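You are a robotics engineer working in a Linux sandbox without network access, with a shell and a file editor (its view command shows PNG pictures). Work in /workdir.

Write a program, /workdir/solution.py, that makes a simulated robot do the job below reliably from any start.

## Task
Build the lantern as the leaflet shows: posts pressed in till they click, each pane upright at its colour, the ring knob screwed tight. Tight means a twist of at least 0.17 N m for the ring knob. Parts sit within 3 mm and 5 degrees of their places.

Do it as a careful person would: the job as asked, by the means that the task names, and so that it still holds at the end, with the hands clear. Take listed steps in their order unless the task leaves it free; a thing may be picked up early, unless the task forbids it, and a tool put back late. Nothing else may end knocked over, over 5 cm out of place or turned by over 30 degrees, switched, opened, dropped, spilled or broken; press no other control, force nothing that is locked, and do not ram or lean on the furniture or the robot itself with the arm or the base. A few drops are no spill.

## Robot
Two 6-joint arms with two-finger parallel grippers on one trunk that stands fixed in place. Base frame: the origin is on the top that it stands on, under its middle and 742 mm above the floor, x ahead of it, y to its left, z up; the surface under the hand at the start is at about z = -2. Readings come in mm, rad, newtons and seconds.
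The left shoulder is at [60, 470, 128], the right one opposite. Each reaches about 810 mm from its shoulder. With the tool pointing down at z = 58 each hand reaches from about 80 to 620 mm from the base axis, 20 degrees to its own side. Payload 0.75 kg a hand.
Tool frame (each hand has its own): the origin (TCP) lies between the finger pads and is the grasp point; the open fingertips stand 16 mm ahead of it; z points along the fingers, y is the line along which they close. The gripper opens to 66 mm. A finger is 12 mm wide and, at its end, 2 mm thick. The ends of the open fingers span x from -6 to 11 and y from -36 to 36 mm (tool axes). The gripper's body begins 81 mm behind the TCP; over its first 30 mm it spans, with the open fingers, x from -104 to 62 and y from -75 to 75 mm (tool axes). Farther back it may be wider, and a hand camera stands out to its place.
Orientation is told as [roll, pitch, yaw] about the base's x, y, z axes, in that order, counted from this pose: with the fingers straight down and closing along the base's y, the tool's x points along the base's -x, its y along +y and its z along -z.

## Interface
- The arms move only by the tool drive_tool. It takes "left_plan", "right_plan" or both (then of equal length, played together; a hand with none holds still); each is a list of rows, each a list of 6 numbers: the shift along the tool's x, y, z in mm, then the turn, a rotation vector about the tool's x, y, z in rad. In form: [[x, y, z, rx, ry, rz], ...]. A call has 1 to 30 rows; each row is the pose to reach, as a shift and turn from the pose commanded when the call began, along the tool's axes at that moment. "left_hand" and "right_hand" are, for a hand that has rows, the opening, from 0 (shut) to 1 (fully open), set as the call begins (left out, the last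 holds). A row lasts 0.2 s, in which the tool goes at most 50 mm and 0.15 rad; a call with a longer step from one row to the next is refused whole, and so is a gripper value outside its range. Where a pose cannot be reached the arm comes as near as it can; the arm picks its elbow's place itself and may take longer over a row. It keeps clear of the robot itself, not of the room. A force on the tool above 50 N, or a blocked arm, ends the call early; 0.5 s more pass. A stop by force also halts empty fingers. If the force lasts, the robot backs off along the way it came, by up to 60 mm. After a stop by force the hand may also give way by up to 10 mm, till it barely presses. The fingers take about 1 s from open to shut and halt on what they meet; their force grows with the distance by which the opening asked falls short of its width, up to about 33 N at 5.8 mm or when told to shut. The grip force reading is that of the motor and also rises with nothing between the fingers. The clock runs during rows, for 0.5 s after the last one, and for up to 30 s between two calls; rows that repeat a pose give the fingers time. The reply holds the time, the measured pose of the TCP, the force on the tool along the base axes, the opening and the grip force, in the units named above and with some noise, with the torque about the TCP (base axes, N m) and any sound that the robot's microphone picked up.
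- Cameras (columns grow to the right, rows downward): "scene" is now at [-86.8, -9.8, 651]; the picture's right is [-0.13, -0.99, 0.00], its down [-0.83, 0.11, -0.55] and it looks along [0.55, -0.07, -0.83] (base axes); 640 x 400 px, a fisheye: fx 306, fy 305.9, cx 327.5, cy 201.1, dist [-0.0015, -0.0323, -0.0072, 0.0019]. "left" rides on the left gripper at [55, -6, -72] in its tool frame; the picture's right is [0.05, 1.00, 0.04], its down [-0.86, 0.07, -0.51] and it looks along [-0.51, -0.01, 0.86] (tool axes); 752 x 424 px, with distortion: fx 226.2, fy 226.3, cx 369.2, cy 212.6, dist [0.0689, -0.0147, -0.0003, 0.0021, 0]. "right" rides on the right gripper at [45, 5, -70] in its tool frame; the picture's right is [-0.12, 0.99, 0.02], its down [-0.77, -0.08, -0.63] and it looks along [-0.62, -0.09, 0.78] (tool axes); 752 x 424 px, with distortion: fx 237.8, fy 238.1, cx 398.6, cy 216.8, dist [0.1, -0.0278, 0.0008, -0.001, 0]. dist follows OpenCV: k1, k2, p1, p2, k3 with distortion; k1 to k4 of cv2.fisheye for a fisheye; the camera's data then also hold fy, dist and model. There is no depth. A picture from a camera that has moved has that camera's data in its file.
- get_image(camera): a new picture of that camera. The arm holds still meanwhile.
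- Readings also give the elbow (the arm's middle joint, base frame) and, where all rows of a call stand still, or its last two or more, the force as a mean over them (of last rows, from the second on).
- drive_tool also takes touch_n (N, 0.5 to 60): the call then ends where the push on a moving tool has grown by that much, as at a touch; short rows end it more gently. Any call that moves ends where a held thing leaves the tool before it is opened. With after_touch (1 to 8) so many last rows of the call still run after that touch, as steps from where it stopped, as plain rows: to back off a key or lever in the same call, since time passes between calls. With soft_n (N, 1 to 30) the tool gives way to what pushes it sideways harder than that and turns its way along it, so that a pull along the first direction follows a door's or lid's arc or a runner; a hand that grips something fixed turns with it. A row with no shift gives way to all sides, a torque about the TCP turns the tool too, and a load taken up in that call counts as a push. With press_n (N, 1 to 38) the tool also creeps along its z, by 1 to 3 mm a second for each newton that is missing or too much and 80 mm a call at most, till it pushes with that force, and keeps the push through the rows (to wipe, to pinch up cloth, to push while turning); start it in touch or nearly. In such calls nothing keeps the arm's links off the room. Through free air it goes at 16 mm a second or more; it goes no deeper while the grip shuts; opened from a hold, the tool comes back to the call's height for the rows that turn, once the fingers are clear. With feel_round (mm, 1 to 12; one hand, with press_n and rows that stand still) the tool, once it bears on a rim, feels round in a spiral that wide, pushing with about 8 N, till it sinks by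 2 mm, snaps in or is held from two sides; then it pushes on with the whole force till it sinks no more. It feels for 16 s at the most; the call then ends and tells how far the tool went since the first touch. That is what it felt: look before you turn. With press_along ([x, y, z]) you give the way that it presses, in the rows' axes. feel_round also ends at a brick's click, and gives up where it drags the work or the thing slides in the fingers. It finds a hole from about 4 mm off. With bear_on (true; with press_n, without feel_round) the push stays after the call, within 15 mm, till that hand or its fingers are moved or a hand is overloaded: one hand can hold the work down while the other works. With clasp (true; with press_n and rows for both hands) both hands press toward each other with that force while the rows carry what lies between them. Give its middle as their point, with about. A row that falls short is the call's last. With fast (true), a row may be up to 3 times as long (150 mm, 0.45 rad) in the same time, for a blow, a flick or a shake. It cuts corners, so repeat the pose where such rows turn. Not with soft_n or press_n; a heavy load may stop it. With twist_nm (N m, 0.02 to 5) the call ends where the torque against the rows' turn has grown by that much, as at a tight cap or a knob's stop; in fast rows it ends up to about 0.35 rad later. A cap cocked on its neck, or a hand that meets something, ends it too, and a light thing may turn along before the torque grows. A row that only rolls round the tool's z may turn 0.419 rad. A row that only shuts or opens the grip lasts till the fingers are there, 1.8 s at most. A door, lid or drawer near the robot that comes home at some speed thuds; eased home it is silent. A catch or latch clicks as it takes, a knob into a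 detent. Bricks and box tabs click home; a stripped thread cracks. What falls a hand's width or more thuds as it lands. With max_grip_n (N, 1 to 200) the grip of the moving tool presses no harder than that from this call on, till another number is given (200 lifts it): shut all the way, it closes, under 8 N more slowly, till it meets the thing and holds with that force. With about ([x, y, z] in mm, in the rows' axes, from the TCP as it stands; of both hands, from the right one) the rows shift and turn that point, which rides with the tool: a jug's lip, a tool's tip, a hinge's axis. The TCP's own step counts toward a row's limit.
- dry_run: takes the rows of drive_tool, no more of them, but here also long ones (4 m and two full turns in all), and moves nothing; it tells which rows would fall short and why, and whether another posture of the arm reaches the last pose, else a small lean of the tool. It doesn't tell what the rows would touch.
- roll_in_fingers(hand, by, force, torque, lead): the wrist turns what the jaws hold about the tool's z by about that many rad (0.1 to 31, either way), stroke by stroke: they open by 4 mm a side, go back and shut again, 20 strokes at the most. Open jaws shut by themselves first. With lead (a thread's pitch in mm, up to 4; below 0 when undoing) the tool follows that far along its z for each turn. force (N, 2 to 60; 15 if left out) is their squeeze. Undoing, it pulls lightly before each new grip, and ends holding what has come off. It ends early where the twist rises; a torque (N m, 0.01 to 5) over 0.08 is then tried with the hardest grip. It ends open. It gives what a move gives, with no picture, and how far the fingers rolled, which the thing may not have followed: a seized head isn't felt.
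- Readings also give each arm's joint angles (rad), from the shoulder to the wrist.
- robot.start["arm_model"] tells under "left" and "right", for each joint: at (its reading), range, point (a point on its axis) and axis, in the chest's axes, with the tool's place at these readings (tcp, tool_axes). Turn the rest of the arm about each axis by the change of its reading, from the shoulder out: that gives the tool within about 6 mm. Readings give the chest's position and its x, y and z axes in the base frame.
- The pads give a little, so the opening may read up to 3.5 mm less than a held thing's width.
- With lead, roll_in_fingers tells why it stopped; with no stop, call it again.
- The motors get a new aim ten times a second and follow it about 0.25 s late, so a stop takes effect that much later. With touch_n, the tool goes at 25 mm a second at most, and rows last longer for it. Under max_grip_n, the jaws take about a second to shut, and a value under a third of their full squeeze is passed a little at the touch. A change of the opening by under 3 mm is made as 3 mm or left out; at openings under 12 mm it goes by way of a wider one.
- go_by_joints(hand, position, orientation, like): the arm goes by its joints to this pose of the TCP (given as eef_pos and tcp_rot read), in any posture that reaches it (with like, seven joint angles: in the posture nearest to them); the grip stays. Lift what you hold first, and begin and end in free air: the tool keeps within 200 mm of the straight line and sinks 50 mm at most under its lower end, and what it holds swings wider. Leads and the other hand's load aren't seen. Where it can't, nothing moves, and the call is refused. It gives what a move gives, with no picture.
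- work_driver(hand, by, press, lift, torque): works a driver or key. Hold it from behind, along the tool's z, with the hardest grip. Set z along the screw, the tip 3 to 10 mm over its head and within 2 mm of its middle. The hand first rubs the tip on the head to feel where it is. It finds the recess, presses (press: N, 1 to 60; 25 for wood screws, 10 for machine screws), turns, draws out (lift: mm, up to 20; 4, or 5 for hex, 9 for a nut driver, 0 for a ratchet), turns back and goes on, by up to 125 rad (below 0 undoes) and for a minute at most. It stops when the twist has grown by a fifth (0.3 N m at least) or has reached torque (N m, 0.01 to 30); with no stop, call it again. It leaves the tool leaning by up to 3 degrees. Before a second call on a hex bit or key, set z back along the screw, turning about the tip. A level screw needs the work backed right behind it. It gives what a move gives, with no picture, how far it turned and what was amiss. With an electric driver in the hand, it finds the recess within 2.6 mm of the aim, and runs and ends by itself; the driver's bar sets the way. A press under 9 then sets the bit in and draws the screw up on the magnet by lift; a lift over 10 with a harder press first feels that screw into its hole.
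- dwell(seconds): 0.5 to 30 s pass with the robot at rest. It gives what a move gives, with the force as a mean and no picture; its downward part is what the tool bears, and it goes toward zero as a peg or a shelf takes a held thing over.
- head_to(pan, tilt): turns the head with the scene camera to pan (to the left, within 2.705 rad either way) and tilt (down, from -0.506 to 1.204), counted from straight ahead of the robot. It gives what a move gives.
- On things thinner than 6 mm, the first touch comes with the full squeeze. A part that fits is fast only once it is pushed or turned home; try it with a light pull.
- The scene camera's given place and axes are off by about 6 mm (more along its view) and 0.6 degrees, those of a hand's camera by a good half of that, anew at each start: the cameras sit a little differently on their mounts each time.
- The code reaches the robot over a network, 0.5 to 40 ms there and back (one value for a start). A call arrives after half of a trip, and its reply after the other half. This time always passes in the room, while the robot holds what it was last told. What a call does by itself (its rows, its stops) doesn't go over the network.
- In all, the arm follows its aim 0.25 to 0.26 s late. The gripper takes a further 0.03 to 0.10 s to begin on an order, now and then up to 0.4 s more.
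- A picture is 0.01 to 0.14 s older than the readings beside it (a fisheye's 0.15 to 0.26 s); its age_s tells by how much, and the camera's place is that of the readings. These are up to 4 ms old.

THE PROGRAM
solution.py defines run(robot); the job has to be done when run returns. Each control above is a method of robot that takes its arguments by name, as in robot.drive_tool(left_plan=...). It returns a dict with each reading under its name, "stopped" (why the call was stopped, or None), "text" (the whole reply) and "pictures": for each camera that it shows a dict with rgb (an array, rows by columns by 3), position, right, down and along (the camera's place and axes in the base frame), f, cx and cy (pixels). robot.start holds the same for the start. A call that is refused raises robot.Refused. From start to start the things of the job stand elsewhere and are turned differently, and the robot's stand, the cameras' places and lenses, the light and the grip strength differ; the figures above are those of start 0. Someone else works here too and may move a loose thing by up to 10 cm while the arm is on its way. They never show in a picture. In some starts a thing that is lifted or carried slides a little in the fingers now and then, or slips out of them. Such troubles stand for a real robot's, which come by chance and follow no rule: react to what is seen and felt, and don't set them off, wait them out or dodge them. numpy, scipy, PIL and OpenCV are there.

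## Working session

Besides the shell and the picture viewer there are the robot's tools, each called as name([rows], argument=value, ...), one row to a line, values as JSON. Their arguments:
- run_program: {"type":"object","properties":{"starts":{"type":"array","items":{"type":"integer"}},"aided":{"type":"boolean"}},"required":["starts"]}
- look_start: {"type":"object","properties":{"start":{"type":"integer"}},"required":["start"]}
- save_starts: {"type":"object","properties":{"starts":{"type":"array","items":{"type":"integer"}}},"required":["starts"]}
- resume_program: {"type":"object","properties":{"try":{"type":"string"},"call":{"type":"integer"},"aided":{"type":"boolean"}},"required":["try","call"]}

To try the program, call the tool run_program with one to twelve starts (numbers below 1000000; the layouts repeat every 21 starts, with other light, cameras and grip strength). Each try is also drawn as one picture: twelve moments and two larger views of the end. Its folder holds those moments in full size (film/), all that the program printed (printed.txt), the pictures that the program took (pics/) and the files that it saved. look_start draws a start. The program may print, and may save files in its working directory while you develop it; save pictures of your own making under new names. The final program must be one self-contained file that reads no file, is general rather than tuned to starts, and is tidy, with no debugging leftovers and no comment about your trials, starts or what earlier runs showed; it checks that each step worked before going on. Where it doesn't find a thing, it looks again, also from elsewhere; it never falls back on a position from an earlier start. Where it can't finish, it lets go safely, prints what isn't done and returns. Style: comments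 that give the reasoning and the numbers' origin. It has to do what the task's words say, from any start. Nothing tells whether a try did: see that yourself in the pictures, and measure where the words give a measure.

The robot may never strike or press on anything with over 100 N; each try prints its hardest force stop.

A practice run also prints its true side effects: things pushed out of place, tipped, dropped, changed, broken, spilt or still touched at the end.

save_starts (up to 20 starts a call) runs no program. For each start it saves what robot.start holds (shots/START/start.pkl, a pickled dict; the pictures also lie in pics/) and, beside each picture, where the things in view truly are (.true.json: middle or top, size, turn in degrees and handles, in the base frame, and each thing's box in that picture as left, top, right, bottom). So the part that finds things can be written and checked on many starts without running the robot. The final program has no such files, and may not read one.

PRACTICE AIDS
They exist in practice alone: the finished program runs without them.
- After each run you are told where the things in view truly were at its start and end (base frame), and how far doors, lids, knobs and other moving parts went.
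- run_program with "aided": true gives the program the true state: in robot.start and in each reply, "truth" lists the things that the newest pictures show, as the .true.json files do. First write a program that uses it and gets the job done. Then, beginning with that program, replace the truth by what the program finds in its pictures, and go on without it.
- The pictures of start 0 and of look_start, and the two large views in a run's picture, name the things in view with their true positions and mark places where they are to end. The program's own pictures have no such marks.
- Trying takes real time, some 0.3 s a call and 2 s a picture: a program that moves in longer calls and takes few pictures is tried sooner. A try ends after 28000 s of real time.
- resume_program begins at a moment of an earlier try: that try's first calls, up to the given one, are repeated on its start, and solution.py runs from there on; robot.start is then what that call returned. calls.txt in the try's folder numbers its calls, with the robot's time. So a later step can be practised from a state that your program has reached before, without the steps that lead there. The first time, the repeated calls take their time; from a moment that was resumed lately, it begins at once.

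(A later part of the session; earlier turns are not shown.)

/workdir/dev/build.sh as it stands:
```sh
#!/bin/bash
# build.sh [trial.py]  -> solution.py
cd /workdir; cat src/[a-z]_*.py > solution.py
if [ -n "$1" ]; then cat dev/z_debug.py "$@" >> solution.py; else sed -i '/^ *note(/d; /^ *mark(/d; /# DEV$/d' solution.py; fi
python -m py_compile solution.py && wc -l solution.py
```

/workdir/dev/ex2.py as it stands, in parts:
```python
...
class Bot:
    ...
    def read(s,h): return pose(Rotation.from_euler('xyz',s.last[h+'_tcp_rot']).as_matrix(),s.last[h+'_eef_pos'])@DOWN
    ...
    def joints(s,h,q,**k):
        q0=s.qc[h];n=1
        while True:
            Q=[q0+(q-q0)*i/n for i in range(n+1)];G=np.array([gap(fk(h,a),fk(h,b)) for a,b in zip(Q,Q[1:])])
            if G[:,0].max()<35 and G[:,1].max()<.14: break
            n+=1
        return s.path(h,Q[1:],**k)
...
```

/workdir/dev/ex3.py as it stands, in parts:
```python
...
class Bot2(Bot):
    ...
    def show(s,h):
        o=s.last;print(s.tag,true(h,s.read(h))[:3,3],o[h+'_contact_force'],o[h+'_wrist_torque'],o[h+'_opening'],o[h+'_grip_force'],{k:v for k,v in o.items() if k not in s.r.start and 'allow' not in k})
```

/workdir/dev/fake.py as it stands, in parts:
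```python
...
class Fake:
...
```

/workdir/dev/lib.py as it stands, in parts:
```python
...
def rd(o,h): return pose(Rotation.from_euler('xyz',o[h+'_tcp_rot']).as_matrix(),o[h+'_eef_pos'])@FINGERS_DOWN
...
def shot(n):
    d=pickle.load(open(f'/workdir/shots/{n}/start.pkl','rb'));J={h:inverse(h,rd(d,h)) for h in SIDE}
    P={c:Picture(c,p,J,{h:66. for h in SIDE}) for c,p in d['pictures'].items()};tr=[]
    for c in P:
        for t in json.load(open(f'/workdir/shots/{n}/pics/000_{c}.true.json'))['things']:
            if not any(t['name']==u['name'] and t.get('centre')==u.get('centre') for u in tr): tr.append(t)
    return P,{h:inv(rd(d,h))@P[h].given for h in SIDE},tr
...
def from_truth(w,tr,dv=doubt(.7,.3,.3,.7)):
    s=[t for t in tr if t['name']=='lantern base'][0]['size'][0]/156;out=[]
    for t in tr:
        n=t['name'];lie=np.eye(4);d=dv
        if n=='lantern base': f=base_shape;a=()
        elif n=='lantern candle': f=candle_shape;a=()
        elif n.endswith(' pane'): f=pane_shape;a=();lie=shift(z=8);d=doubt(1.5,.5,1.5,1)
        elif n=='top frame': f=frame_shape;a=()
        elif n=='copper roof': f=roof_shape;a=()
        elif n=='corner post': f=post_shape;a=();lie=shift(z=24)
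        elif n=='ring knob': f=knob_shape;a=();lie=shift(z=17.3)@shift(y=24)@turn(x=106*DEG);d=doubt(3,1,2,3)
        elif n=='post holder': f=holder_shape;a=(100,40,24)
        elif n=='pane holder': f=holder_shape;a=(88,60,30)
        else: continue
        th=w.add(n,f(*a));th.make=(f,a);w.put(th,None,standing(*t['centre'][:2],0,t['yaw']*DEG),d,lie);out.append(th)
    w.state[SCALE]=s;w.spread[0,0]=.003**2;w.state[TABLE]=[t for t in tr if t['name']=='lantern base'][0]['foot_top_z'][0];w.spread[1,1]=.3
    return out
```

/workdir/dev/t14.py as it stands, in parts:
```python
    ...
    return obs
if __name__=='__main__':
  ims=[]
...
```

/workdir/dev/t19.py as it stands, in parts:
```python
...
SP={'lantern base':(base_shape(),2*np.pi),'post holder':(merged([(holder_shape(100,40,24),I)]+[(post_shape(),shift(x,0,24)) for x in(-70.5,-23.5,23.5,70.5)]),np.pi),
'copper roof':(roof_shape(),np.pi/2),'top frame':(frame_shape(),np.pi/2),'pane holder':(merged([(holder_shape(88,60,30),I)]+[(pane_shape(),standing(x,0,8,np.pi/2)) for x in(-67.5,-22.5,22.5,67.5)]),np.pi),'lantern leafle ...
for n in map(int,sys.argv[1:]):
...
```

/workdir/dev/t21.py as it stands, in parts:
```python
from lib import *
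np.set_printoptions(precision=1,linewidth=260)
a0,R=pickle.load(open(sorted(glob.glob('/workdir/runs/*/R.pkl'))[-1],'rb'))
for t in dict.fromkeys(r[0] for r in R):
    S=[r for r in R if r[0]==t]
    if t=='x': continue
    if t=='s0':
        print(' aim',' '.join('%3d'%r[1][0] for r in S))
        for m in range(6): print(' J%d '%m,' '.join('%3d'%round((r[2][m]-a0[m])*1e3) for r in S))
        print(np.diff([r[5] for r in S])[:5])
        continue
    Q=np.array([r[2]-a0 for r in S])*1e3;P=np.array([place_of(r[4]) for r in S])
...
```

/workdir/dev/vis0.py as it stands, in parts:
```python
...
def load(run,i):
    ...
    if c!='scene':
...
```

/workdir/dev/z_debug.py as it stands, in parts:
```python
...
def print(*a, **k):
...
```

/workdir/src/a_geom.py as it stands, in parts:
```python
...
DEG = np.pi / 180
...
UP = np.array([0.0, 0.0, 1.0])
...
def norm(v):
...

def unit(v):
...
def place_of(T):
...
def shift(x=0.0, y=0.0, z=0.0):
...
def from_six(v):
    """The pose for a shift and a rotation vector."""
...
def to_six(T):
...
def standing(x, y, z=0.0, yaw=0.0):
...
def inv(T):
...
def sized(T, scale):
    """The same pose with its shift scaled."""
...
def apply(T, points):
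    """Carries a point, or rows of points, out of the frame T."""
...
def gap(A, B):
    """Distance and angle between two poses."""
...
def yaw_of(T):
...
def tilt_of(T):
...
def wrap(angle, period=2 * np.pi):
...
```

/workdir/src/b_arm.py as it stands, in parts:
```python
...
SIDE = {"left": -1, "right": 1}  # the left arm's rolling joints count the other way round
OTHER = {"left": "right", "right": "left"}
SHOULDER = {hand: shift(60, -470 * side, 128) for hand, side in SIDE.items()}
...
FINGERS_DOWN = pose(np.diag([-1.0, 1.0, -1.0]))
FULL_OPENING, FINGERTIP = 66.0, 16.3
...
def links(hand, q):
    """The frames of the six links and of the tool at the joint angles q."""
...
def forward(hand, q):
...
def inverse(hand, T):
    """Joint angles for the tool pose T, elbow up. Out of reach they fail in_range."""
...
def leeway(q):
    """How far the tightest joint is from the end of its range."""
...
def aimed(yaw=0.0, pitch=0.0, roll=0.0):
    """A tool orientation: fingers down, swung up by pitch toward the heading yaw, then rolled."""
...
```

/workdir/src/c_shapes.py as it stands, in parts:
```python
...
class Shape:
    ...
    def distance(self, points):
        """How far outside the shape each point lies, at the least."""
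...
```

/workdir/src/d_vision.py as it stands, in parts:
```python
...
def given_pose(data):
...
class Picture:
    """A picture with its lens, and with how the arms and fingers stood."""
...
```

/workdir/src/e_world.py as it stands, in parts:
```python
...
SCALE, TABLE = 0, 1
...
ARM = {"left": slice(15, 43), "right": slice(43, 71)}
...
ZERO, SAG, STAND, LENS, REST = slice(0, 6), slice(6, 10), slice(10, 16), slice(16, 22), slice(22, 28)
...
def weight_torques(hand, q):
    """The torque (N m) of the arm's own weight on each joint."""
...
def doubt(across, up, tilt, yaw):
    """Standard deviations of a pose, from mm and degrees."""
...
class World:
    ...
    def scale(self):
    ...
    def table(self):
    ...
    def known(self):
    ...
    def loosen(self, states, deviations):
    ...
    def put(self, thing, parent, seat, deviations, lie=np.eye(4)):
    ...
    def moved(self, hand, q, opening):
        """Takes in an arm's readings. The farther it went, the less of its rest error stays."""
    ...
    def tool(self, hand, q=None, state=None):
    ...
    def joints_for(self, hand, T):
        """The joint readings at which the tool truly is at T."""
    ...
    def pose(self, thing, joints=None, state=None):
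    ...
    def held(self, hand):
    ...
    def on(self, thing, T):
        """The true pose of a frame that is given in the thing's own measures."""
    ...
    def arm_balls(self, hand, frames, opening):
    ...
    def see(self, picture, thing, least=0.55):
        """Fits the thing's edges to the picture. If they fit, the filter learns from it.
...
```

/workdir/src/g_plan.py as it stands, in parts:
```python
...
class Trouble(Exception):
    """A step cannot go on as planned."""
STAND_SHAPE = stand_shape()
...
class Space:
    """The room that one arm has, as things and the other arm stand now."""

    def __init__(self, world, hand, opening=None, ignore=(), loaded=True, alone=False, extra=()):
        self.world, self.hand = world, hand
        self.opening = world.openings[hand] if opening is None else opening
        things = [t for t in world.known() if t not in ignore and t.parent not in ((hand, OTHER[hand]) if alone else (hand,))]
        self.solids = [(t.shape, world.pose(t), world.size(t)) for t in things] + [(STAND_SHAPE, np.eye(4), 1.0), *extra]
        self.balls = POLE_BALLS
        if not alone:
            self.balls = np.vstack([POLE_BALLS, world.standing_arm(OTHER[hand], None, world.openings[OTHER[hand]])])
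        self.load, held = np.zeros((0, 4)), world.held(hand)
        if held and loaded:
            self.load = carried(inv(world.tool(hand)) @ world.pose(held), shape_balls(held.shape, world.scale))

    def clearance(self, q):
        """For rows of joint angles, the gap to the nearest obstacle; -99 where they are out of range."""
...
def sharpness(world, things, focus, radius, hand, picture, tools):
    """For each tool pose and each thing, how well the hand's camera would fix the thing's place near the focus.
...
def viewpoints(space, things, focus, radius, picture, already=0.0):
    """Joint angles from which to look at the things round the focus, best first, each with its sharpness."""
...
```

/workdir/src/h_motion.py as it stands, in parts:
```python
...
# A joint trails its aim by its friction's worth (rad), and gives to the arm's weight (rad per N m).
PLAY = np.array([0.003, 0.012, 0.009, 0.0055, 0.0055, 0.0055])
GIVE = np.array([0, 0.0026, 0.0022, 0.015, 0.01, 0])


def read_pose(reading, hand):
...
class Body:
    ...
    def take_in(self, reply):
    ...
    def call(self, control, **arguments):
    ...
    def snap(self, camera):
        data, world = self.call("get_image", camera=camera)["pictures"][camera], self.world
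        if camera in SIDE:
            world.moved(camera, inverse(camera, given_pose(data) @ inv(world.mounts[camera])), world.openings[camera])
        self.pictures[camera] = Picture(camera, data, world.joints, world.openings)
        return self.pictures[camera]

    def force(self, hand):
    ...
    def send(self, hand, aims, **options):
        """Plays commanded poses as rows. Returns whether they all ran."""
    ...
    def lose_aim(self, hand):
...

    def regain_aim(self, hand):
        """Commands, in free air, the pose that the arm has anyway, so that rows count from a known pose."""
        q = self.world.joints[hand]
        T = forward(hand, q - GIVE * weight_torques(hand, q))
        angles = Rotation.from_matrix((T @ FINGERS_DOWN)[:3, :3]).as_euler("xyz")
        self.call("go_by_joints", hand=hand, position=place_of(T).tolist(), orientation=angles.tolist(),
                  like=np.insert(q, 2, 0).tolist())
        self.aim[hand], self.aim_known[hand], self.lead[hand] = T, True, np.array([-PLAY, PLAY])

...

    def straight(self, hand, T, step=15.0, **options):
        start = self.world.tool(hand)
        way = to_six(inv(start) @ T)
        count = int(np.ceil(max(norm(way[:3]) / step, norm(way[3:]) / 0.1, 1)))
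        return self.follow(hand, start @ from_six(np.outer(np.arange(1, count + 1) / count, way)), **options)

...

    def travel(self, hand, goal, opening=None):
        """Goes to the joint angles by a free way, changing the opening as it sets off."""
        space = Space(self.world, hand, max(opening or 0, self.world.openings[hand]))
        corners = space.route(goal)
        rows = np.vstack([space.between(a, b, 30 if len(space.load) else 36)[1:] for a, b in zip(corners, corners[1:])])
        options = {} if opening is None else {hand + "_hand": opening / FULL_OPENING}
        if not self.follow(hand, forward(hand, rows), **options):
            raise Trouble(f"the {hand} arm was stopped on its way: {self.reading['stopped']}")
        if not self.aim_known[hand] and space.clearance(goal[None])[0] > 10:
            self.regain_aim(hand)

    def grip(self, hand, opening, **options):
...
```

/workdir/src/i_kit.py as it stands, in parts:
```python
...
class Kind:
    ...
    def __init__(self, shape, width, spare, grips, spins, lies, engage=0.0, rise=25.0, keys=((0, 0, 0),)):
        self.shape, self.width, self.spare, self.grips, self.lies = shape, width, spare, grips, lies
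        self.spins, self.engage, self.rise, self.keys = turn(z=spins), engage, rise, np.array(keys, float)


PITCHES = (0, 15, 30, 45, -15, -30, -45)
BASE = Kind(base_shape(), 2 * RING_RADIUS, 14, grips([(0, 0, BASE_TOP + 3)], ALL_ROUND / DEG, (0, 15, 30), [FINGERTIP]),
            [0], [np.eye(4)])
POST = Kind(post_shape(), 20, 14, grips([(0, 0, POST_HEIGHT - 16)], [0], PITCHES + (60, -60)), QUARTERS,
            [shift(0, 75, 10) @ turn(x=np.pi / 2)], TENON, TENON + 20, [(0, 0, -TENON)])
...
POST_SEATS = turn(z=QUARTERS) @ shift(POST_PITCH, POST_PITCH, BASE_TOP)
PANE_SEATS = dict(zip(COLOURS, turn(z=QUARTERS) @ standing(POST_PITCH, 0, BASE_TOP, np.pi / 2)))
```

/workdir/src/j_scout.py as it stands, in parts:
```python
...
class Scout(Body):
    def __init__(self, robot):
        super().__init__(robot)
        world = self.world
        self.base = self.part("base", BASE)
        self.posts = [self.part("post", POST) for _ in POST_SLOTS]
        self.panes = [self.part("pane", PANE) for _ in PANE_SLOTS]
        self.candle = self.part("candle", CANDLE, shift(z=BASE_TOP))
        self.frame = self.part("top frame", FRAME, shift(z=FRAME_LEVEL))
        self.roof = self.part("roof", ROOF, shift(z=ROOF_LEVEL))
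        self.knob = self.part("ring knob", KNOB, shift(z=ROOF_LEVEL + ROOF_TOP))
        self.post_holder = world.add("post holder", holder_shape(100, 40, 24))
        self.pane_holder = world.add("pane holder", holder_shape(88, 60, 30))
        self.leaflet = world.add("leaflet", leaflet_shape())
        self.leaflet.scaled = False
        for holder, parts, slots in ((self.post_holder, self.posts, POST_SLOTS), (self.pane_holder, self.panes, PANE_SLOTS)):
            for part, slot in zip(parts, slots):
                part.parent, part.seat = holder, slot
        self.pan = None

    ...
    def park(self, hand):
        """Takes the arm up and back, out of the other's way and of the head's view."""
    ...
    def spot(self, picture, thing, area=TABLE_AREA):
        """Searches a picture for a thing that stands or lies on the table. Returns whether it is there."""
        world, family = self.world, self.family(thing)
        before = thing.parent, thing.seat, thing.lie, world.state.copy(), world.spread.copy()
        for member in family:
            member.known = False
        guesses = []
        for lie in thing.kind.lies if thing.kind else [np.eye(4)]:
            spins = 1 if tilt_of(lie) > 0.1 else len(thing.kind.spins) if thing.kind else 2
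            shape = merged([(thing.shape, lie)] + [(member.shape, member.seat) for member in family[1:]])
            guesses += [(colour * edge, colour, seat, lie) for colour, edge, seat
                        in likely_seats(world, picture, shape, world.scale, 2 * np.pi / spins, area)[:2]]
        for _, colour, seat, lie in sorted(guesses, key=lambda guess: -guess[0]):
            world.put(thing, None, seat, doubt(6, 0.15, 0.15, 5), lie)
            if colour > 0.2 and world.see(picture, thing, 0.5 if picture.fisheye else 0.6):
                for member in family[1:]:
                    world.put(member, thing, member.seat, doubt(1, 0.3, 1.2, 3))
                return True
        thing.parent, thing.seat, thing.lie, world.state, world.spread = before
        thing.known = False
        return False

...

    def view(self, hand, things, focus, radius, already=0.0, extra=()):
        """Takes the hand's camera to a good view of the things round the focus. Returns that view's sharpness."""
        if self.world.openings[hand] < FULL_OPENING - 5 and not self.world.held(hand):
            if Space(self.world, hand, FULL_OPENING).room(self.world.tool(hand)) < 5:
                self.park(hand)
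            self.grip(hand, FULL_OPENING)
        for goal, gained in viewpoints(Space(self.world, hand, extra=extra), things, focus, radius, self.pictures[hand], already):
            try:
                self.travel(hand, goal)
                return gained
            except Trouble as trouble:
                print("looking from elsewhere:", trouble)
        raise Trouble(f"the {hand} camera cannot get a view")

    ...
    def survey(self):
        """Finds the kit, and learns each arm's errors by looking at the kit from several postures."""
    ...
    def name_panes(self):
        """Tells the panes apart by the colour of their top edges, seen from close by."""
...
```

```bash
cd /workdir/dev && python t21.py; sort ../runs/013_start0/notes.txt | cut -c1-200 | head -5
```

```text
    repeat [ 1.2 20.2 10.7  0.9  7.7  1.4] [5.1 5.3 4.6 3.  5.4 4.1] [1.5 1.3 1.6]
       one [-1.4 19.7 13.1  2.7  8.1 -1.8] [ 3.4  4.8 10.7  1.5  6.   2.9] [1.4 0.8 2. ]
 then rest [-1.7 19.5 11.3  1.7  7.5 -2.2] [ 3.1  4.8 10.6  1.8  6.2  2.8] [1.4 0.8 1.9]
  veryslow [-0.3 14.4 16.1 -0.1  5.1 -2. ] [1.8 1.2 3.2 3.5 3.  3.4] [0.4 0.6 0.9]
     touch [-0.7 14.  19.3  3.6  6.8 -2.2] [2.1 2.2 3.3 2.1 3.6 3.1] [0.8 0.5 0.7]
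    joints [ 2.2 18.2 16.6  3.1  7.3  1.2] [1.3 0.8 1.5 1.9 1.9 3.1] [0.3 0.2 0.2]
    dither [ 0.9  7.8 10.3 -2.   0.8 -1.3] [4.4 3.  3.  2.  2.3 4. ] [1.1 0.8 0.4]
       two [-0.7 17.4 16.1  4.4  6.  -2.7] [4.9 3.2 5.3 2.5 4.6 4.4] [1.1 1.1 1.1]
      cart [-3.1 15.8  5.5  4.9 20.2 -1.1] [2.4 2.6 3.7 2.4 2.4 3.1] [0.6 1.  1.1]
     cart2 [-3.6 12.9  6.6  2.6  5.3 -2. ] [2.7 1.7 3.1 1.6 0.9 2.7] [0.5 1.  0.7]
 aim   0   1   2   3   4   5   6   7   8   9  10  11  12  13  14  15  15  14  13  12  11  10   9   8   7   6   5   4   3   2   1   0  -1  -2  -3  -4  -5  -6  -7
 J0   -3   1   1   2   6   6   6   6   6   9   9   9   9  13  13  13  13  13  13  13  13  13  13  13  13   9   6   6   4   4   4  -1  -1  -3  -5  -5  -5  -5  -5
 J1   13  13  13  13  13  13  13  13  13  13  13  13  13  13  13  13  13  13  13  13  13  13  13  13  13  13  13  13  13  13  13  13  13  13  13  13  13  13  13
 J2    8   8   8   8   8   8   8   8   8   8   8   8   8   8   8   8   8   8   8   8   8   8   8   8   8   8   8   8   8   8   8   8   8   8   8   8   8   8   8
 J3    2   1   1  -1  -1  -1   6   6   6   6   6   6   8   8  13  13  13  13  13  15  13  13   8   8   8   8   8   8   2   2   2   2   2   2   2   2  -5  -5  -5
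 J4    4   4   4   4   4   4   5   5   5   5   5  12  12  12  14  14  14  14  14  14  14  14  12  12  12  12  12  12  12   9   9   9   9   9   4   4   4   4   4
 J5    0   2   2   4   7   7   7   7   9  13  13  11  11  11  11  13  13  13  13  13  13  13  11  11   9   6   4   2   0   0   0  -5  -5  -7  -8  -8  -8 -10 -10
[0.8 0.7 0.8 0.7 0.8]
```

```bash
cd /workdir && ls runs/010_start0/pics | head -12; grep -n get_image runs/010_start0/calls.txt | head -5; cat runs/010_start0/notes.txt | cut -c1-220 | head -30; grep -h -i -E "sound|heard|click|thud" runs/00*/printed.txt | cut -c1-300 | head
```

```text
000_left.json
000_left.png
000_right.json
000_right.png
000_scene.json
000_scene.png
007_left.json
007_left.png
010_right.json
010_right.png
013_scene.json
013_scene.png
6:6 12.2 s get_image
8:8 15.9 s get_image
11:11 18.3 s get_image
13:13 29.7 s get_image
15:15 33.4 s get_image
  #51 MARK surveyed t=133 cpu=12
  #51 143.88787925023632 -1.694485209263712
  #51 base [ 218.22 -166.45   -1.8 ] 168.918384654878
  #51 post [399.81 178.26  20.43] 82.55836823682182
  #51 post [405.43 221.25  20.44] 82.55836823682182
  #51 post [411.04 264.23  20.44] 82.55836823682182
  #51 post [416.65 307.22  20.45] 82.55836823682182
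  #51 red pane [ 444.48 -139.33    5.45] -171.10630771119312
  #51 blue pane [ 435.76 -100.54    5.34] -171.32746430226604
  #51 yellow pane [431.59 -56.57   5.52] -171.1752905423318
  #51 green pane [424.86 -14.95   4.97] -170.90376578338967
  #51 candle [338.37  55.23  -1.29] 14.212417430903777
  #51 top frame [250.4  407.17  -1.71] 42.407192571908155
  #51 roof [ 367.82 -455.12   -1.65] -17.798106505699153
  #51 ring knob [245.22 175.86  13.98] -40.20567473704715
  #51 post holder [408.24 242.74  -1.7 ] 82.55836823682182
  #51 pane holder [433.75 -78.27  -2.03] 98.98067811934477
  #51 leaflet [512.06  -7.37  -1.69] -88.21004915460244
  #58 settle [1.44 0.96 2.41 0.59 0.86]
  #63 settle [2.4  0.87 0.55 0.68 1.19]
  #68 settle [1.21 1.29 1.06 1.55 1.34]
  #73 settle [0.82 0.87 1.05 0.64 1.62]
  #73 [ -4.94 -10.31 -10.43   2.26   0.07  -3.94   2.54   4.97   6.43   3.84   2.23   2.69]
  #74 left hand would fall short: row 26, 27, 28, 29, 30 (row 26: the arm would meet the robot's body; short by 7.0 mm and 0.0 rad; no clear posture reaches the last pose from here) ['stopped', 'left hand would fall shor
  #75 left hand would fall short: row 11, 12, 13, 14, 15, 16, 17, 18, 19, 20, 21, 22, 23, 24, 25, 26, 27, 28, 29, 30 (row 11: the arm is stretched; short by 22.0 mm and 0.0 rad; no clear posture reaches the last pose fro
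  #81 settle [2.18 0.97 1.28 1.33 0.53]
  #86 settle [1.12 2.58 0.93 0.97 0.61]
  #91 settle [0.6  2.33 0.59 1.   1.03]
  #96 settle [2.55 1.69 2.1  0.67 0.48]
  #96 [-3.76 -9.13 -5.89 -0.29 -1.88 -2.17  0.72  5.4   6.52  5.76  1.06  1.36]
```

```bash
cd /workdir && cat runs/010_start0/pics/007_left.json | tr -d ' \n' | cut -c1-420; cat > dev/t20.py <<'E'
from lib import *
A=[];B=[];C=[]
J=lambda rep,h:np.delete(rep[h+'_joint angles'],2)
for r in sorted(glob.glob('/workdir/runs/010_*')):
    L=pickle.load(open(r+'/log.pkl','rb'))
    for p in L['pics']:
        h=p['pic']['camera']
        if h in SIDE:
            rep=L['calls'][p['call']-2][2]
            if 'time' not in rep: continue
            T=forward(h,p['pic']['joints'][h])
            A.append(to_six(inv(T)@rd(rep,h)));B.append(to_six(inv(T)@forward(h,J(rep,h))));C.append((r,h))
k=[1,1,1,1e3,1e3,1e3]
for c in sorted(set(C)):
  m=[x==c for x in C]
  print(c[1],np.array(A)[m].mean(0)*k,np.array(A)[m].std(0)*k,'|',np.array(B)[m].mean(0)*k,np.array(B)[m].std(0)*k)
E
cd dev && python t20.py
```

```text
{"position":[236.0,464.0,409.1],"right":[-0.0502,0.9977,-0.0455],"down":[0.8671,0.0661,0.4937],"along":[0.4956,-0.0147,-0.8684],"f":226.2,"cx":369.2,"cy":212.6,"fy":226.3,"dist":[0.0689,-0.0147,-0.0003,0.0021,0],"model":"radial","age_s":0.101}
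left [ 0.12 -0.08  0.08  0.27  1.86  0.85] [0.19 0.12 0.15 0.81 1.39 0.51] | [ 0.1  -0.08  0.13  0.2   1.99  1.49] [0.31 0.34 0.39 1.3  1.24 0.81]
right [ 0.07 -0.14 -0.02 -0.32  0.96 -1.17] [0.19 0.19 0.16 1.23 1.01 0.65] | [ 0.18 -0.16  0.02 -0.35  1.8  -1.84] [0.21 0.33 0.3  1.28 1.15 1.12]
left [ 0.02  0.02  0.19 -1.24  1.07 -1.26] [0.14 0.2  0.09 0.61 1.19 0.43] | [-0.01 -0.06  0.22 -1.61  1.49 -0.62] [0.26 0.23 0.25 0.75 1.23 1.04]
right [-0.26  0.12  0.01 -1.32 -0.69 -0.45] [0.13 0.13 0.15 1.1  1.   0.6 ] | [-0.1   0.22  0.15 -1.65  0.37 -1.38] [0.31 0.36 0.21 1.53 1.07 0.64]
left [ 0.05 -0.25 -0.22  1.04  0.15 -0.33] [0.14 0.11 0.17 0.7  0.71 0.63] | [ 0.32 -0.23 -0.29  1.12  0.49  1.46] [0.27 0.2  0.35 0.55 1.06 0.6 ]
right [-0.12  0.22  0.07  0.04 -0.17 -0.86] [0.1  0.2  0.13 0.85 0.84 0.44] | [ 0.01  0.06  0.24  0.53  0.38 -0.89] [0.17 0.17 0.32 0.47 1.12 0.57]
```

```bash
cd /workdir && python - <<'E'
import re
p='src/h_motion.py';s=open(p).read()
s=s.replace('''        data, world = self.call("get_image", camera=camera)["pictures"][camera], self.world
        if camera in SIDE:
            world.moved(camera, inverse(camera, given_pose(data) @ inv(world.mounts[camera])), world.openings[camera])
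        self.pictures[camera] = Picture(camera, data, world.joints, world.openings)
''','''        data = self.call("get_image", camera=camera)["pictures"][camera]
        self.pictures[camera] = Picture(camera, data, self.world.joints, self.world.openings)
''')
open(p,'w').write(s)
p='src/i_kit.py';s=open(p).read()
s=s.replace('''np.array(keys, float)

''','''np.array(keys, float)

    def tools(self, scale):
        """The tool's poses on the part, by spin and grip. It is the fingertips' place that goes with the scale."""
        return self.spins[:, None] @ sized(self.grips @ shift(z=FINGERTIP), scale) @ shift(z=-FINGERTIP)

''',1)
open(p,'w').write(s)
E
cat > src/k_reach.py <<'E'
# ----------------------------------------------------------------------------
# Which hand takes what, and how
# ----------------------------------------------------------------------------

LIFT = 40.0  # enough to draw a post or a pane out of its holder


def ease(space, kind, T, rise):
    """How well a hand can hold a part at T and on its way up, by spin and grip: from 0 (barely) to 10.

    Joints far from their ends, room round the hand and an upright tool all count.
    """
    world, hand = space.world, space.hand
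    tools = T @ kind.tools(world.scale)
    q = inverse(hand, shift(z=np.array([0, 8, rise / 2, rise])) @ tools[..., None, :, :])
    score = np.minimum(70 * np.minimum(leeway(q), leeway(q - world.state[ARM[hand]][ZERO])).min(axis=-1), 10)
    usable = score > 0
    # At the grip itself the fingertips may be all but on the table.
    gaps = space.clearance(q[usable].reshape(-1, 6)).reshape(-1, 4)
    score[usable] = np.minimum(score[usable], 2 * np.where(gaps[:, 0] > 0, gaps[:, 1:].min(axis=1) - 2, gaps[:, 0]))
    return score * (1 - 0.3 * tilt_of(tools @ FINGERS_DOWN))
E
cat > dev/t22.py <<'E'
from lib import *
from fake import Fake
NAMES={'lantern base':'base','lantern candle':'candle','top frame':'frame','copper roof':'roof','ring knob':'knob','post holder':'post_holder','pane holder':'pane_holder'}
def staged(n,cls=None):
    R=Fake(n);j=(cls or Scout)(R);w=j.world;tr=shot(n)[2]
    b=[t for t in tr if t['name']=='lantern base'][0];w.state[SCALE]=b['size'][0]/156;w.state[TABLE]=b['foot_top_z'][0]
    for t in tr:
        if t['name'] in NAMES:
            th=getattr(j,NAMES[t['name']]);w.put(th,None,standing(*t['centre'][:2],0,t['yaw']*DEG),np.ones(6)*1e-3,th.kind.lies[0] if th.kind else np.eye(4))
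        if t['name']=='lantern leaflet': w.put(j.leaflet,None,standing(*t['centre'][:2],0,t['yaw']*DEG)@shift(y=-105),np.zeros(6))
    for p in j.posts+j.panes: p.known=p.parent.known
    for t in tr:
        if t['name'].endswith(' pane'):
            p=min(j.panes,key=lambda p:norm(place_of(w.pose(p))[:2]-t['centre'][:2]));p.name=t['name'];p.home=PANE_SEATS[t['name'].split()[0]]
    for h in SIDE: R.T[h]=shift(290, SHOULDER[h][1, 3], 340) @ aimed();j.aim[h]=R.T[h]
    j.take_in(R.rep())
    return j
if __name__=='__main__':
  for n in range(21):
    j=staged(n);w=j.world;B=w.pose(j.base);o=[]
    for p,S in zip(j.posts,POST_SEATS): p.home=S
    for p in j.posts+[j.candle]+j.panes+[j.frame,j.roof,j.knob]:
        if not p.known or p.home is None: o.append(' ?? ');continue
        k=p.kind;r=[]
        for h in SIDE:
            sp=Space(w,h,min(66,k.width*w.scale+k.spare),[p],alone=True)
            a=ease(sp,k,w.pose(p),LIFT).max(0);b=ease(sp,k,w.on(j.base,p.home),k.rise).max(0);r.append((np.minimum(a,b).max(),h[0],a,b))
        best=max(r,key=lambda x:x[0])
        o.append('%s%d '%(best[1],min(best[0],9)) if best[0]>0 else ''.join(x[1] for x in r if x[2].max()>0)+'>'+''.join(x[1] for x in r if x[3].max()>0))
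        if p is j.knob: o.append(' '.join(''.join('%d'%min(v,9) if v>0 else '.' for v in x[2]) for x in r)+' top %d %d'%(r[0][3][0],r[1][3][0]))
        w.put(p,j.base,p.home,np.zeros(6))
    print('%2d %4d %4d %3d'%(n,*B[:2,3],wrap(yaw_of(B),np.pi/2)/DEG),' '.join('%-4s'%x for x in o))
E
cd dev && time python t22.py
```

```text
 0  220 -166 -11 l7   l1   l7   l9   lr>r r9   r9   r9   r9   l8   r9   l7   .77778899 ..7.788.. top -17 10
 1  217 -113  18 l7   l9   l9   r8   l>r  r9   r9   r9   r9   l8   r9   r5   ..1778899 ...1.88.. top -17 10
 2  214 -148  -4  ??   ??   ??   ??  r9   r9   r9   r9   r9   l8   r9   r>lr ......... .......98 top -17 10
 3  211 -162  18  ??   ??   ??   ??  r9   r9   r9   r9   r9   r7   r9   l>r  .77.78899 ......... top -17 10
 4  247  -42   0 l9   l9   l8   r9   lr>r r>l  r9   r9   r8   l9   r9   l>lr ........9 ......... top -17 5
 5  201 -107   2 l8   l7   l9   r9   r9   r9   r9   r9   r9   l9   r9   l7   .77778899 .0.0.88.. top -17 10
 6  277    7 -11 l9   l8   l9   l9   l9   r8   r>l  r8   r8   l9   r9   l7   ...77889. ......... top -17 -17
 7  286  -24   2 l9   l8   l9   l9   l>r  r9   r8   r9   r>l  l9   r9   >lr  ......... ......... top -17 -17
 8  291  -37 -29 l9   l9   l9   r7   r9   r>l  r9   r9   r7   l9   r9   l>lr ........9 ......... top -17 -17
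 9  279  -49  -2 r9   r9   r9   r9   r9   l7   l>r  l4   l8   l9   r9   l>lr .......9. ......... top -17 -11
10  371   17  10 l7   l9   l9   l8   lr>  r>l  r7   r>l  r7   l9   r8   l7   .77778899 ......... top -17 -17
11  346  -79  -7 l7   l4   l8   l9   lr>r r9   r8   r>l  r9   l8   r9   l7   .77778899 ......... top -17 -7
12  138 -162  29 l7   l9   r5   r7   r9   r9   r9   r9   r9   l8   r9   l>r  .....8899 ......... top -17 10
13  200  105 -34 l9   l9   l9   l9   lr>l l7   r1   r>l  r>l  l9   r8   l>lr ........9 ......... top 10 -17
14  369   -6   2 l9   l8   l7   l9   lr>  r0   r8   r>l  r8   l9   r8   lr>lr ........9 ........9 top -17 -17
15  288  -34 -18 l7   l9   l9   l9   r9   r9   r8   r>l  r8   l9   r9   l5   .3653.... ......... top -17 -17
16  204  -47  -9 l9   l9   l8   l8   r9   r9   r9   r>l  r9   l9   r9   l>lr .....8... ......... top -17 10
17  241  -53   2 l9   l8   l9   l9   r6   r7   r9   r9   r9   l9   r9   l7   .7777889. ......... top -17 9
18  288  -58  -6 l8   l7   l7   l8   r9   r8   r9   r>l  r9   l9   r9   r3   .......99 ......3.. top -17 -17
19  241   11  25 l9   l9   l9   l9   lr>lr r7   r7   r9   r9   l9   r9   l>lr ......899 ......... top 0 -17
20  204  -25  36 l9   l9   l9   l9   l9   r8   r9   r9   r8   l9   r9   r5   ....18499 .....78.. top -17 10
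real	0m10.110s
user	0m9.914s
sys	0m0.168s
```

```bash
cd /workdir && python - <<'E'
p='src/h_motion.py';s=open(p).read()
a=s.index('    def regain_aim');b=s.index('    def straight')
s=s[:a]+'''    def command(self, hand, q):
        """Aims the joints at q, close by. This ends three times as exactly as rows do."""
        T = forward(hand, q)
        angles = Rotation.from_matrix((T @ FINGERS_DOWN)[:3, :3]).as_euler("xyz")
        reply = self.call("go_by_joints", hand=hand, position=place_of(T).tolist(), orientation=angles.tolist(),
                          like=np.insert(q, 2, 0).tolist())
        self.aim[hand], self.aim_known[hand] = T, True
        if reply["stopped"]:
            self.lose_aim(hand)
            raise Trouble(f"the {hand} arm was stopped: {reply['stopped']}")

    def regain_aim(self, hand):
        """Commands, in free air, the pose that the arm has anyway, so that rows count from a known pose."""
        self.lead[hand] = np.array([-PLAY, PLAY])
        self.command(hand, self.aims_for(hand, self.world.joints[hand], 0))

    def aims_for(self, hand, wanted, sense):
        """Each joint is aimed ahead by what it takes to move it in its sense; with none, at the middle of its play."""
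        lead = self.lead[hand]
        return wanted - GIVE * weight_torques(hand, wanted) + lead.mean(axis=0) + sense * (lead[1] - lead[0]) / 2

    def learn_lead(self, hand, wanted, sense, rate):
        """What a move in free air has left over corrects the lead."""
        lead = self.lead[hand] + rate * wrap(wanted - self.world.joints[hand]) * np.array([sense < 0, sense > 0])
        self.lead[hand] = np.clip(lead, np.array([-PLAY, PLAY]) - 0.015, np.array([-PLAY, PLAY]) + 0.015)

    def follow(self, hand, tools, touching=False, **options):
        """Takes the tool through true poses, a row each."""
        wanted = np.vstack([self.world.joints[hand], self.world.joints_for(hand, tools)])
        sense, last = np.zeros(wanted.shape), wanted[0]
        for i in range(1, len(wanted)):
            moves = abs(wanted[i] - last) > LEAST_STEP
            sense[i], last = np.where(moves, np.sign(wanted[i] - last), sense[i - 1]), np.where(moves, wanted[i], last)
        sense[0] = 0.7 * sense[1]
        wanted, sense = np.vstack([wanted, wanted[-1], wanted[-1]]), np.vstack([sense, sense[-1], sense[-1]])
        if not self.send(hand, forward(hand, self.aims_for(hand, wanted, sense)), **options):
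            raise Trouble(f"the {hand} arm was stopped: {self.reading['stopped']}")
        if not touching:
            self.learn_lead(hand, wanted[-1], sense[-1], 0.15 if self.aim_known[hand] else 0.6)

'''+s[b:]
a=s.index('    def straight');b=s.index('    def travel')
s=s[:a]+'''    def straight(self, hand, T, step=12.0, **options):
        """Takes the tool to T in a line, slowing down toward its end."""
        start = self.world.tool(hand)
        way = to_six(inv(start) @ T)
        count = int(np.ceil(np.pi / 2 * max(norm(way[:3]) / step, norm(way[3:]) / 0.1, 1)))
        self.follow(hand, start @ from_six(np.outer(np.sin(np.linspace(0, np.pi / 2, count + 1)[1:]), way)), **options)

    def nudge(self, hand, T, point, slack=0.007, touching=False):
        """A small, exact move, after which the point of the tool is where the pose T has it.

        The wrist's joints stick and then jump by some 0.005 rad. Those that are right to within the
        slack are therefore left alone, and the three large joints make up for them.
        """
        world, now = self.world, self.world.joints[hand]
        wanted = world.joints_for(hand, T)
        wanted[3:] = np.where(abs(wanted - now) < slack, now, wanted)[3:]
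        places = apply(world.tool(hand, wanted + 1e-4 * np.eye(4, 6, -1)), point)
        wanted[:3] += np.linalg.solve((places[1:] - places[0]).T / 1e-4, apply(T, point) - places[0])
        sense = np.sign(wanted - now) * (abs(wanted - now) > LEAST_STEP)
        self.command(hand, self.aims_for(hand, wanted, sense))
        if not touching:
            self.learn_lead(hand, wanted, sense, 0.45)

    def settle(self, hand, T, points=((0, 0, 0),), within=0.6, tries=6):
        """Nudges the tool to T till the points that it carries are within so much sideways. Returns how far they are."""
        for attempt in range(tries + 1):
            off = apply(self.world.tool(hand), points) - apply(T, points)
            miss = max(norm(off * [1, 1, 0.5]).max(), within * gap(self.world.tool(hand), T)[1] / DEG)
            if miss < within or attempt == tries:
                note('settled', attempt, '%.2f' % miss)
                return miss
            self.nudge(hand, T, np.mean(points, axis=0))

'''+s[b:]
s=s.replace('''        if not self.follow(hand, forward(hand, rows), **options):
            raise Trouble(f"the {hand} arm was stopped on its way: {self.reading['stopped']}")
''','''        self.follow(hand, forward(hand, rows), **options)
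''')
s=s.replace('''PLAY = np.array([0.003, 0.012, 0.009, 0.0055, 0.0055, 0.0055])
''','''PLAY = np.array([0.0028, 0.009, 0.0075, 0.0035, 0.004, 0.0025])
''').replace('''0.01, 0])
''','''0.01, 0])
LEAST_STEP = np.array([0.0007, 0.0009, 0.001, 0.002, 0.002, 0.003])  # smaller ones are lost in the readings' noise
''')
open(p,'w').write(s)
p='src/g_plan.py';s=open(p).read()
s=s.replace("alone=False, extra=()):","alone=False):").replace("[(STAND_SHAPE, np.eye(4), 1.0), *extra]","[(STAND_SHAPE, np.eye(4), 1.0)]")
open(p,'w').write(s)
p='src/j_scout.py';s=open(p).read()
s=s.replace("already=0.0, extra=()):","already=0.0, taken=np.zeros((0, 4))):").replace('''        for goal, gained in viewpoints(Space(self.world, hand, extra=extra), things,''','''        space = Space(self.world, hand)
        space.balls = np.vstack([space.balls, taken])
        for goal, gained in viewpoints(space, things,''').replace('''the focus. Returns that view's sharpness."""''','''the focus, out of the room that is taken.

        Returns that view's sharpness.
        """''').replace("0.5 if picture.fisheye else 0.6","0.6 if not picture.fisheye else 0.38 if thing is self.knob else 0.5")
open(p,'w').write(s)
p='src/k_reach.py';s=open(p).read()
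s=s.replace("tools = T @ kind.tools(world.scale)","tools = T[..., None, None, :, :] @ kind.tools(world.scale)")
s+='''

def way_out(space, tool):
    """A pose clear of the work from which the hand can go to the tool pose in a line, and back."""
    ways = unit(np.linspace(-tool[:3, 2], UP, 3))
    lines = pose(np.eye(3), ways[:, None] * np.linspace(10, 60, 6)[:, None]) @ tool
    room = np.minimum(space.room(lines), 25)
    best = np.argmax(np.minimum.accumulate(room, axis=1).sum(axis=1) + 0.5 * room[:, -1])
    return lines[best, max(np.sum(room[best] > -99) - 1, 0)]


'''
open(p,'w').write(s)
E
cat > src/l_fitter.py <<'E'
# ----------------------------------------------------------------------------
# Taking parts and putting them in
# ----------------------------------------------------------------------------

IN_FINGERS = np.array([0.7, 0.15, 0.7, 0.3 * DEG, 1.0 * DEG, 0.3 * DEG])  # a held part slides along the pads only


class Fitter(Scout):
    def leeway_of(self, thing):
        """How far a thing may have shifted unnoticed, by what holds it."""
        if thing.parent in SIDE:
            return IN_FINGERS
        if thing.parent is None:
            return doubt(1, 0.1, 0.1, 70 / norm(thing.shape.points).max())
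        return doubt(0.1, 0.2, 0.1, 0.2) if thing.parent is self.base else doubt(0.6, 0.1, 0.7, 1.5)

    def look(self, cameras, things):
        """Takes a picture with each camera and fits the things, the last of them more widely if it is not seen.

        Returns whether it was seen, or None if it is out of view.
        """
        pictures = [self.snap(camera) for camera in cameras]
        for thing in things:
            for widening in (1, 4, 10):
                self.world.loosen(thing.states, widening * self.leeway_of(thing))
                outcomes = [self.world.see(picture, thing) for picture in pictures]
                if True in outcomes or False not in outcomes:
                    break
        return True if True in outcomes else False if False in outcomes else None

    def confirm(self, hand, part):
        if not self.look([hand], [thing for thing in (part.parent, part) if isinstance(thing, Thing)]):
            raise Trouble(f"the {part.name} is not where it was")

    def wide(self, part):
        return min(part.kind.width * self.world.scale + part.kind.spare, FULL_OPENING)

    def space_for(self, hand, part):
        return Space(self.world, hand, self.wide(part), [part], loaded=False, alone=True)

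    def pick(self, hand, part, grip):
        """Shuts the hand on the part, at the tool pose grip in the part's frame."""
        world, opening = self.world, self.wide(part)
        self.park(OTHER[hand])
        self.view(hand, [part], place_of(world.pose(part) @ grip), 50)
        self.confirm(hand, part)
        self.travel(hand, inverse(hand, way_out(Space(world, hand, opening), world.pose(part) @ grip)), opening)
        self.confirm(hand, part)
        self.straight(hand, shift(z=3) @ world.pose(part) @ grip)
        if self.look([hand], [part]) is False:
            raise Trouble(f"the {part.name} is not between the fingers")
        self.settle(hand, world.pose(part) @ grip, within=0.9)
        self.grip(hand, 0)
        note('gripped', part.name, world.openings[hand], self.reading[hand + '_grip_force'], self.force(hand))
        world.put(part, hand, np.eye(4), 1.5 * IN_FINGERS, sized(inv(grip), 1 / world.scale))

    def lift(self, hand, height):
        self.straight(hand, shift(z=height) @ self.world.tool(hand), 7, touching=True)

    def tool_for(self, hand, target):
        """The tool pose that has the held part at the target."""
        return target @ inv(self.world.pose(self.world.held(hand))) @ self.world.tool(hand)

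    def over(self, seat, height):
        return shift(z=height) @ self.world.on(self.base, seat)

    def misfit(self, part, seat):
        """How far each of the part's key points is from its place, along the seat's axes."""
        keys = part.kind.keys * self.world.scale
        return apply(inv(self.over(seat, 0)) @ self.world.pose(part), keys) - keys

    def bring(self, hand, part, seat, guides):
        """Carries the part over its seat and has the other hand watch where the two are to meet."""
        world, kind = self.world, part.kind
        self.travel(hand, inverse(hand, self.tool_for(hand, self.over(seat, kind.rise * world.scale))))
        self.look([hand], guides + [part])
        self.straight(hand, self.tool_for(hand, self.over(seat, (kind.engage + 12) * world.scale)))
        focus = apply(self.over(seat, kind.engage * world.scale), kind.keys.mean(axis=0) * world.scale)
        radius = 25 + 0.7 * norm(kind.keys[:, :2]).max()
        heights = np.linspace(0, kind.rise + 30, 4)
        swept = world.arm_balls(hand, links(hand, inverse(hand, self.tool_for(hand, self.over(seat, heights)))), self.wide(part))
        things = guides + [part]
        own = sharpness(world, things, focus, radius, hand, self.pictures[hand], world.tool(hand)[None])
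        self.view(OTHER[hand], things, focus, radius, own, swept.reshape(-1, 4))

    def line_up(self, hand, part, seat, height, guides):
        world = self.world
        for attempt in range(4):
            if not self.look([OTHER[hand], hand], guides + [part]):
                raise Trouble(f"the {part.name} is not seen in the hand")
            off = self.misfit(part, seat) - [0, 0, height]
            note('line up', off.ravel())
            if attempt and norm(off * [1, 1, 0.4]).max() < 0.9:
                return
            keys = apply(inv(world.tool(hand)) @ world.pose(part), part.kind.keys * world.scale)
            self.settle(hand, self.tool_for(hand, self.over(seat, height)), keys)

    def dip(self, hand, part, seat, height):
        world = self.world
        point = apply(inv(world.tool(hand)) @ world.pose(part), part.kind.keys.mean(axis=0) * world.scale)
        self.nudge(hand, self.tool_for(hand, self.over(seat, height)), point, 0.016, touching=True)

    def push(self, hand, point, force):
        """Aims the joints so that the tool pushes straight down at the point with about that force."""
        q = self.world.joints[hand]
        places = apply(forward(hand, q + 1e-4 * np.eye(7, 6, -1)), point)
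        torques = (places[0, 2] - places[1:, 2]) * 10 * force
        start, end = inverse(hand, self.aim[hand]), self.aims_for(hand, q, np.clip(GIVE * torques / PLAY, -1, 1)) + GIVE * torques
        return self.send(hand, forward(hand, start + np.outer([0.3, 0.6, 0.8, 1, 1, 1], end - start)))

    def let_go(self, hand, parent, seat, lie=np.eye(4)):
        part = self.world.held(hand)
        self.push(hand, (0, 0, 0), 0)
        self.grip(hand, self.wide(part))
        self.world.put(part, parent, seat, np.zeros(6), lie)
        self.withdraw(hand)

    def withdraw(self, hand):
        self.straight(hand, way_out(Space(self.world, hand), self.world.tool(hand)), 8)

    def choose(self, part):
        world, options = self.world, []
        for hand in SIDE:
            space = self.space_for(hand, part)
            here, there = ease(space, part.kind, world.pose(part), LIFT), ease(space, part.kind, self.over(part.home, 0), part.kind.rise)
            score = np.minimum(here.max(axis=0), there.max(axis=0))
            g = score.argmax()
            options.append((score[g], hand, part.kind.tools(world.scale)[here[:, g].argmax(), g],
                            part.home @ part.kind.spins[there[:, g].argmax()] @ inv(part.kind.spins[here[:, g].argmax()]), g))
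        best = max(options, key=lambda option: option[0])
        note('choose', part.name, best[0], best[1], best[4])
        return best[1:4]


class Job(Fitter):
    pass
E
cat > dev/trial1.py <<'E'
def trial(robot):
    j=Job(robot); j.survey(); j.name_panes(); w=j.world; mark(j,'surveyed')
    near=min(SIDE,key=lambda h:gap(SHOULDER[h],w.pose(j.post_holder))[0])
    for p,S in zip(j.posts,sorted(POST_SEATS,key=lambda S:-gap(SHOULDER[near],j.over(S,0))[0])): p.home=S
    for p in j.posts:
        h,g,seat=j.choose(p); j.pick(h,p,g); j.lift(h,LIFT); j.confirm(h,p); note('in hand',w.state[p.states]*[1,1,1,57,57,57])
        j.bring(h,p,seat,[j.base]); e=p.kind.engage*w.scale
        for k in range(3):
            j.line_up(h,p,seat,e+2,[j.base]); mark(j,'lined')
            j.dip(h,p,seat,e-4); note('dip',j.misfit(p,seat),j.force(h)); j.look([OTHER[h],h],[j.base,p]); note('seen',j.misfit(p,seat))
            if j.misfit(p,seat)[:,2].max()<e-1.5: break
            j.straight(h,j.tool_for(h,j.over(seat,e+6)))
        j.straight(h,j.tool_for(h,j.over(seat,0)),3,touching=True); note('down',j.misfit(p,seat),j.force(h))
        pt=place_of(inv(w.tool(h))@w.pose(p))
        for F in (10,18,26,34):
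            j.push(h,pt,F); note('push',F,j.misfit(p,seat),j.force(h),j.heard)
        j.look([OTHER[h],h],[j.base,p]); note('seen',j.misfit(p,seat),'in hand',w.state[p.states]*[1,1,1,57,57,57])
        j.let_go(h,j.base,seat); w.loosen(p.states,doubt(.3,2,1,1)); j.look([OTHER[h],h],[j.base,p]); note('final',w.state[p.states]*[1,1,1,57,57,57]); j.heard=''
        j.park(OTHER[h]); mark(j,'post')
E
cat > dev/runfake.py <<'E'
# runs the built solution against the kinematic stand-in
import sys
from t22 import *
def note(*a): print('  #',*a)
def mark(*a): pass
n=int(sys.argv[1]);J=staged(n,Job);J.survey=J.name_panes=lambda:None
World.see=lambda *a,**k:True
J.robot.width=lambda h:min([t for t in J.world.known() if t.kind],key=lambda t:t.shape.distance(place_of(inv(J.world.pose(t))@J.world.tool(h)@shift(z=10))/J.world.scale)).kind.width*J.world.scale-1
Job=lambda r:J
exec(open(sys.argv[2]).read());t=time.time();trial(J.robot);print(J.robot.n,'calls',time.time()-t)
E
cd dev && python runfake.py 5 trial1.py | tail -8; cd .. && dev/build.sh dev/trial1.py
```

```text
1716 solution.pyTraceback (most recent call last):
  File "/workdir/dev/runfake.py", line 10, in <module>
    exec(open(sys.argv[2]).read());t=time.time();trial(J.robot);print(J.robot.n,'calls',time.time()-t)
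                                                 ~~~~~^^^^^^^^^
  File "<string>", line 6, in trial
  File "/workdir/src/l_fitter.py", line 131, in choose
    note('choose', part.name, best[0], best[1], best[4])
    ^^^^
NameError: name 'note' is not defined. Did you mean: 'None'?
```

```bash
cd /workdir && sed -i '/^def note/d;/^def mark/d' dev/runfake.py && cat >> dev/lib.py <<'E'
def note(*a): print('  #',*a)
def mark(*a): pass
E
cd dev && python runfake.py 5 trial1.py | tail -8
```

```text
  # down [[-0.17 -0.1  -0.41]] [-0.2 -0.2  0.6]
  # push 10 [[ 6.33 -1.6  -8.24]] [-0.2 -0.2  0.6] 
  # push 18 [[ 17.56  -3.8  -21.19]] [-0.2 -0.2  0.6] 
  # push 26 [[ 32.64  -6.71 -38.05]] [-0.2 -0.2  0.6] 
  # push 34 [[ 50.31 -10.08 -57.58]] [-0.2 -0.2  0.6] 
  # seen [[ 50.31 -10.08 -57.58]] in hand [0. 0. 0. 0. 0. 0.]
  # final [0. 0. 0. 0. 0. 0.]
275 calls 16.515945434570312
```

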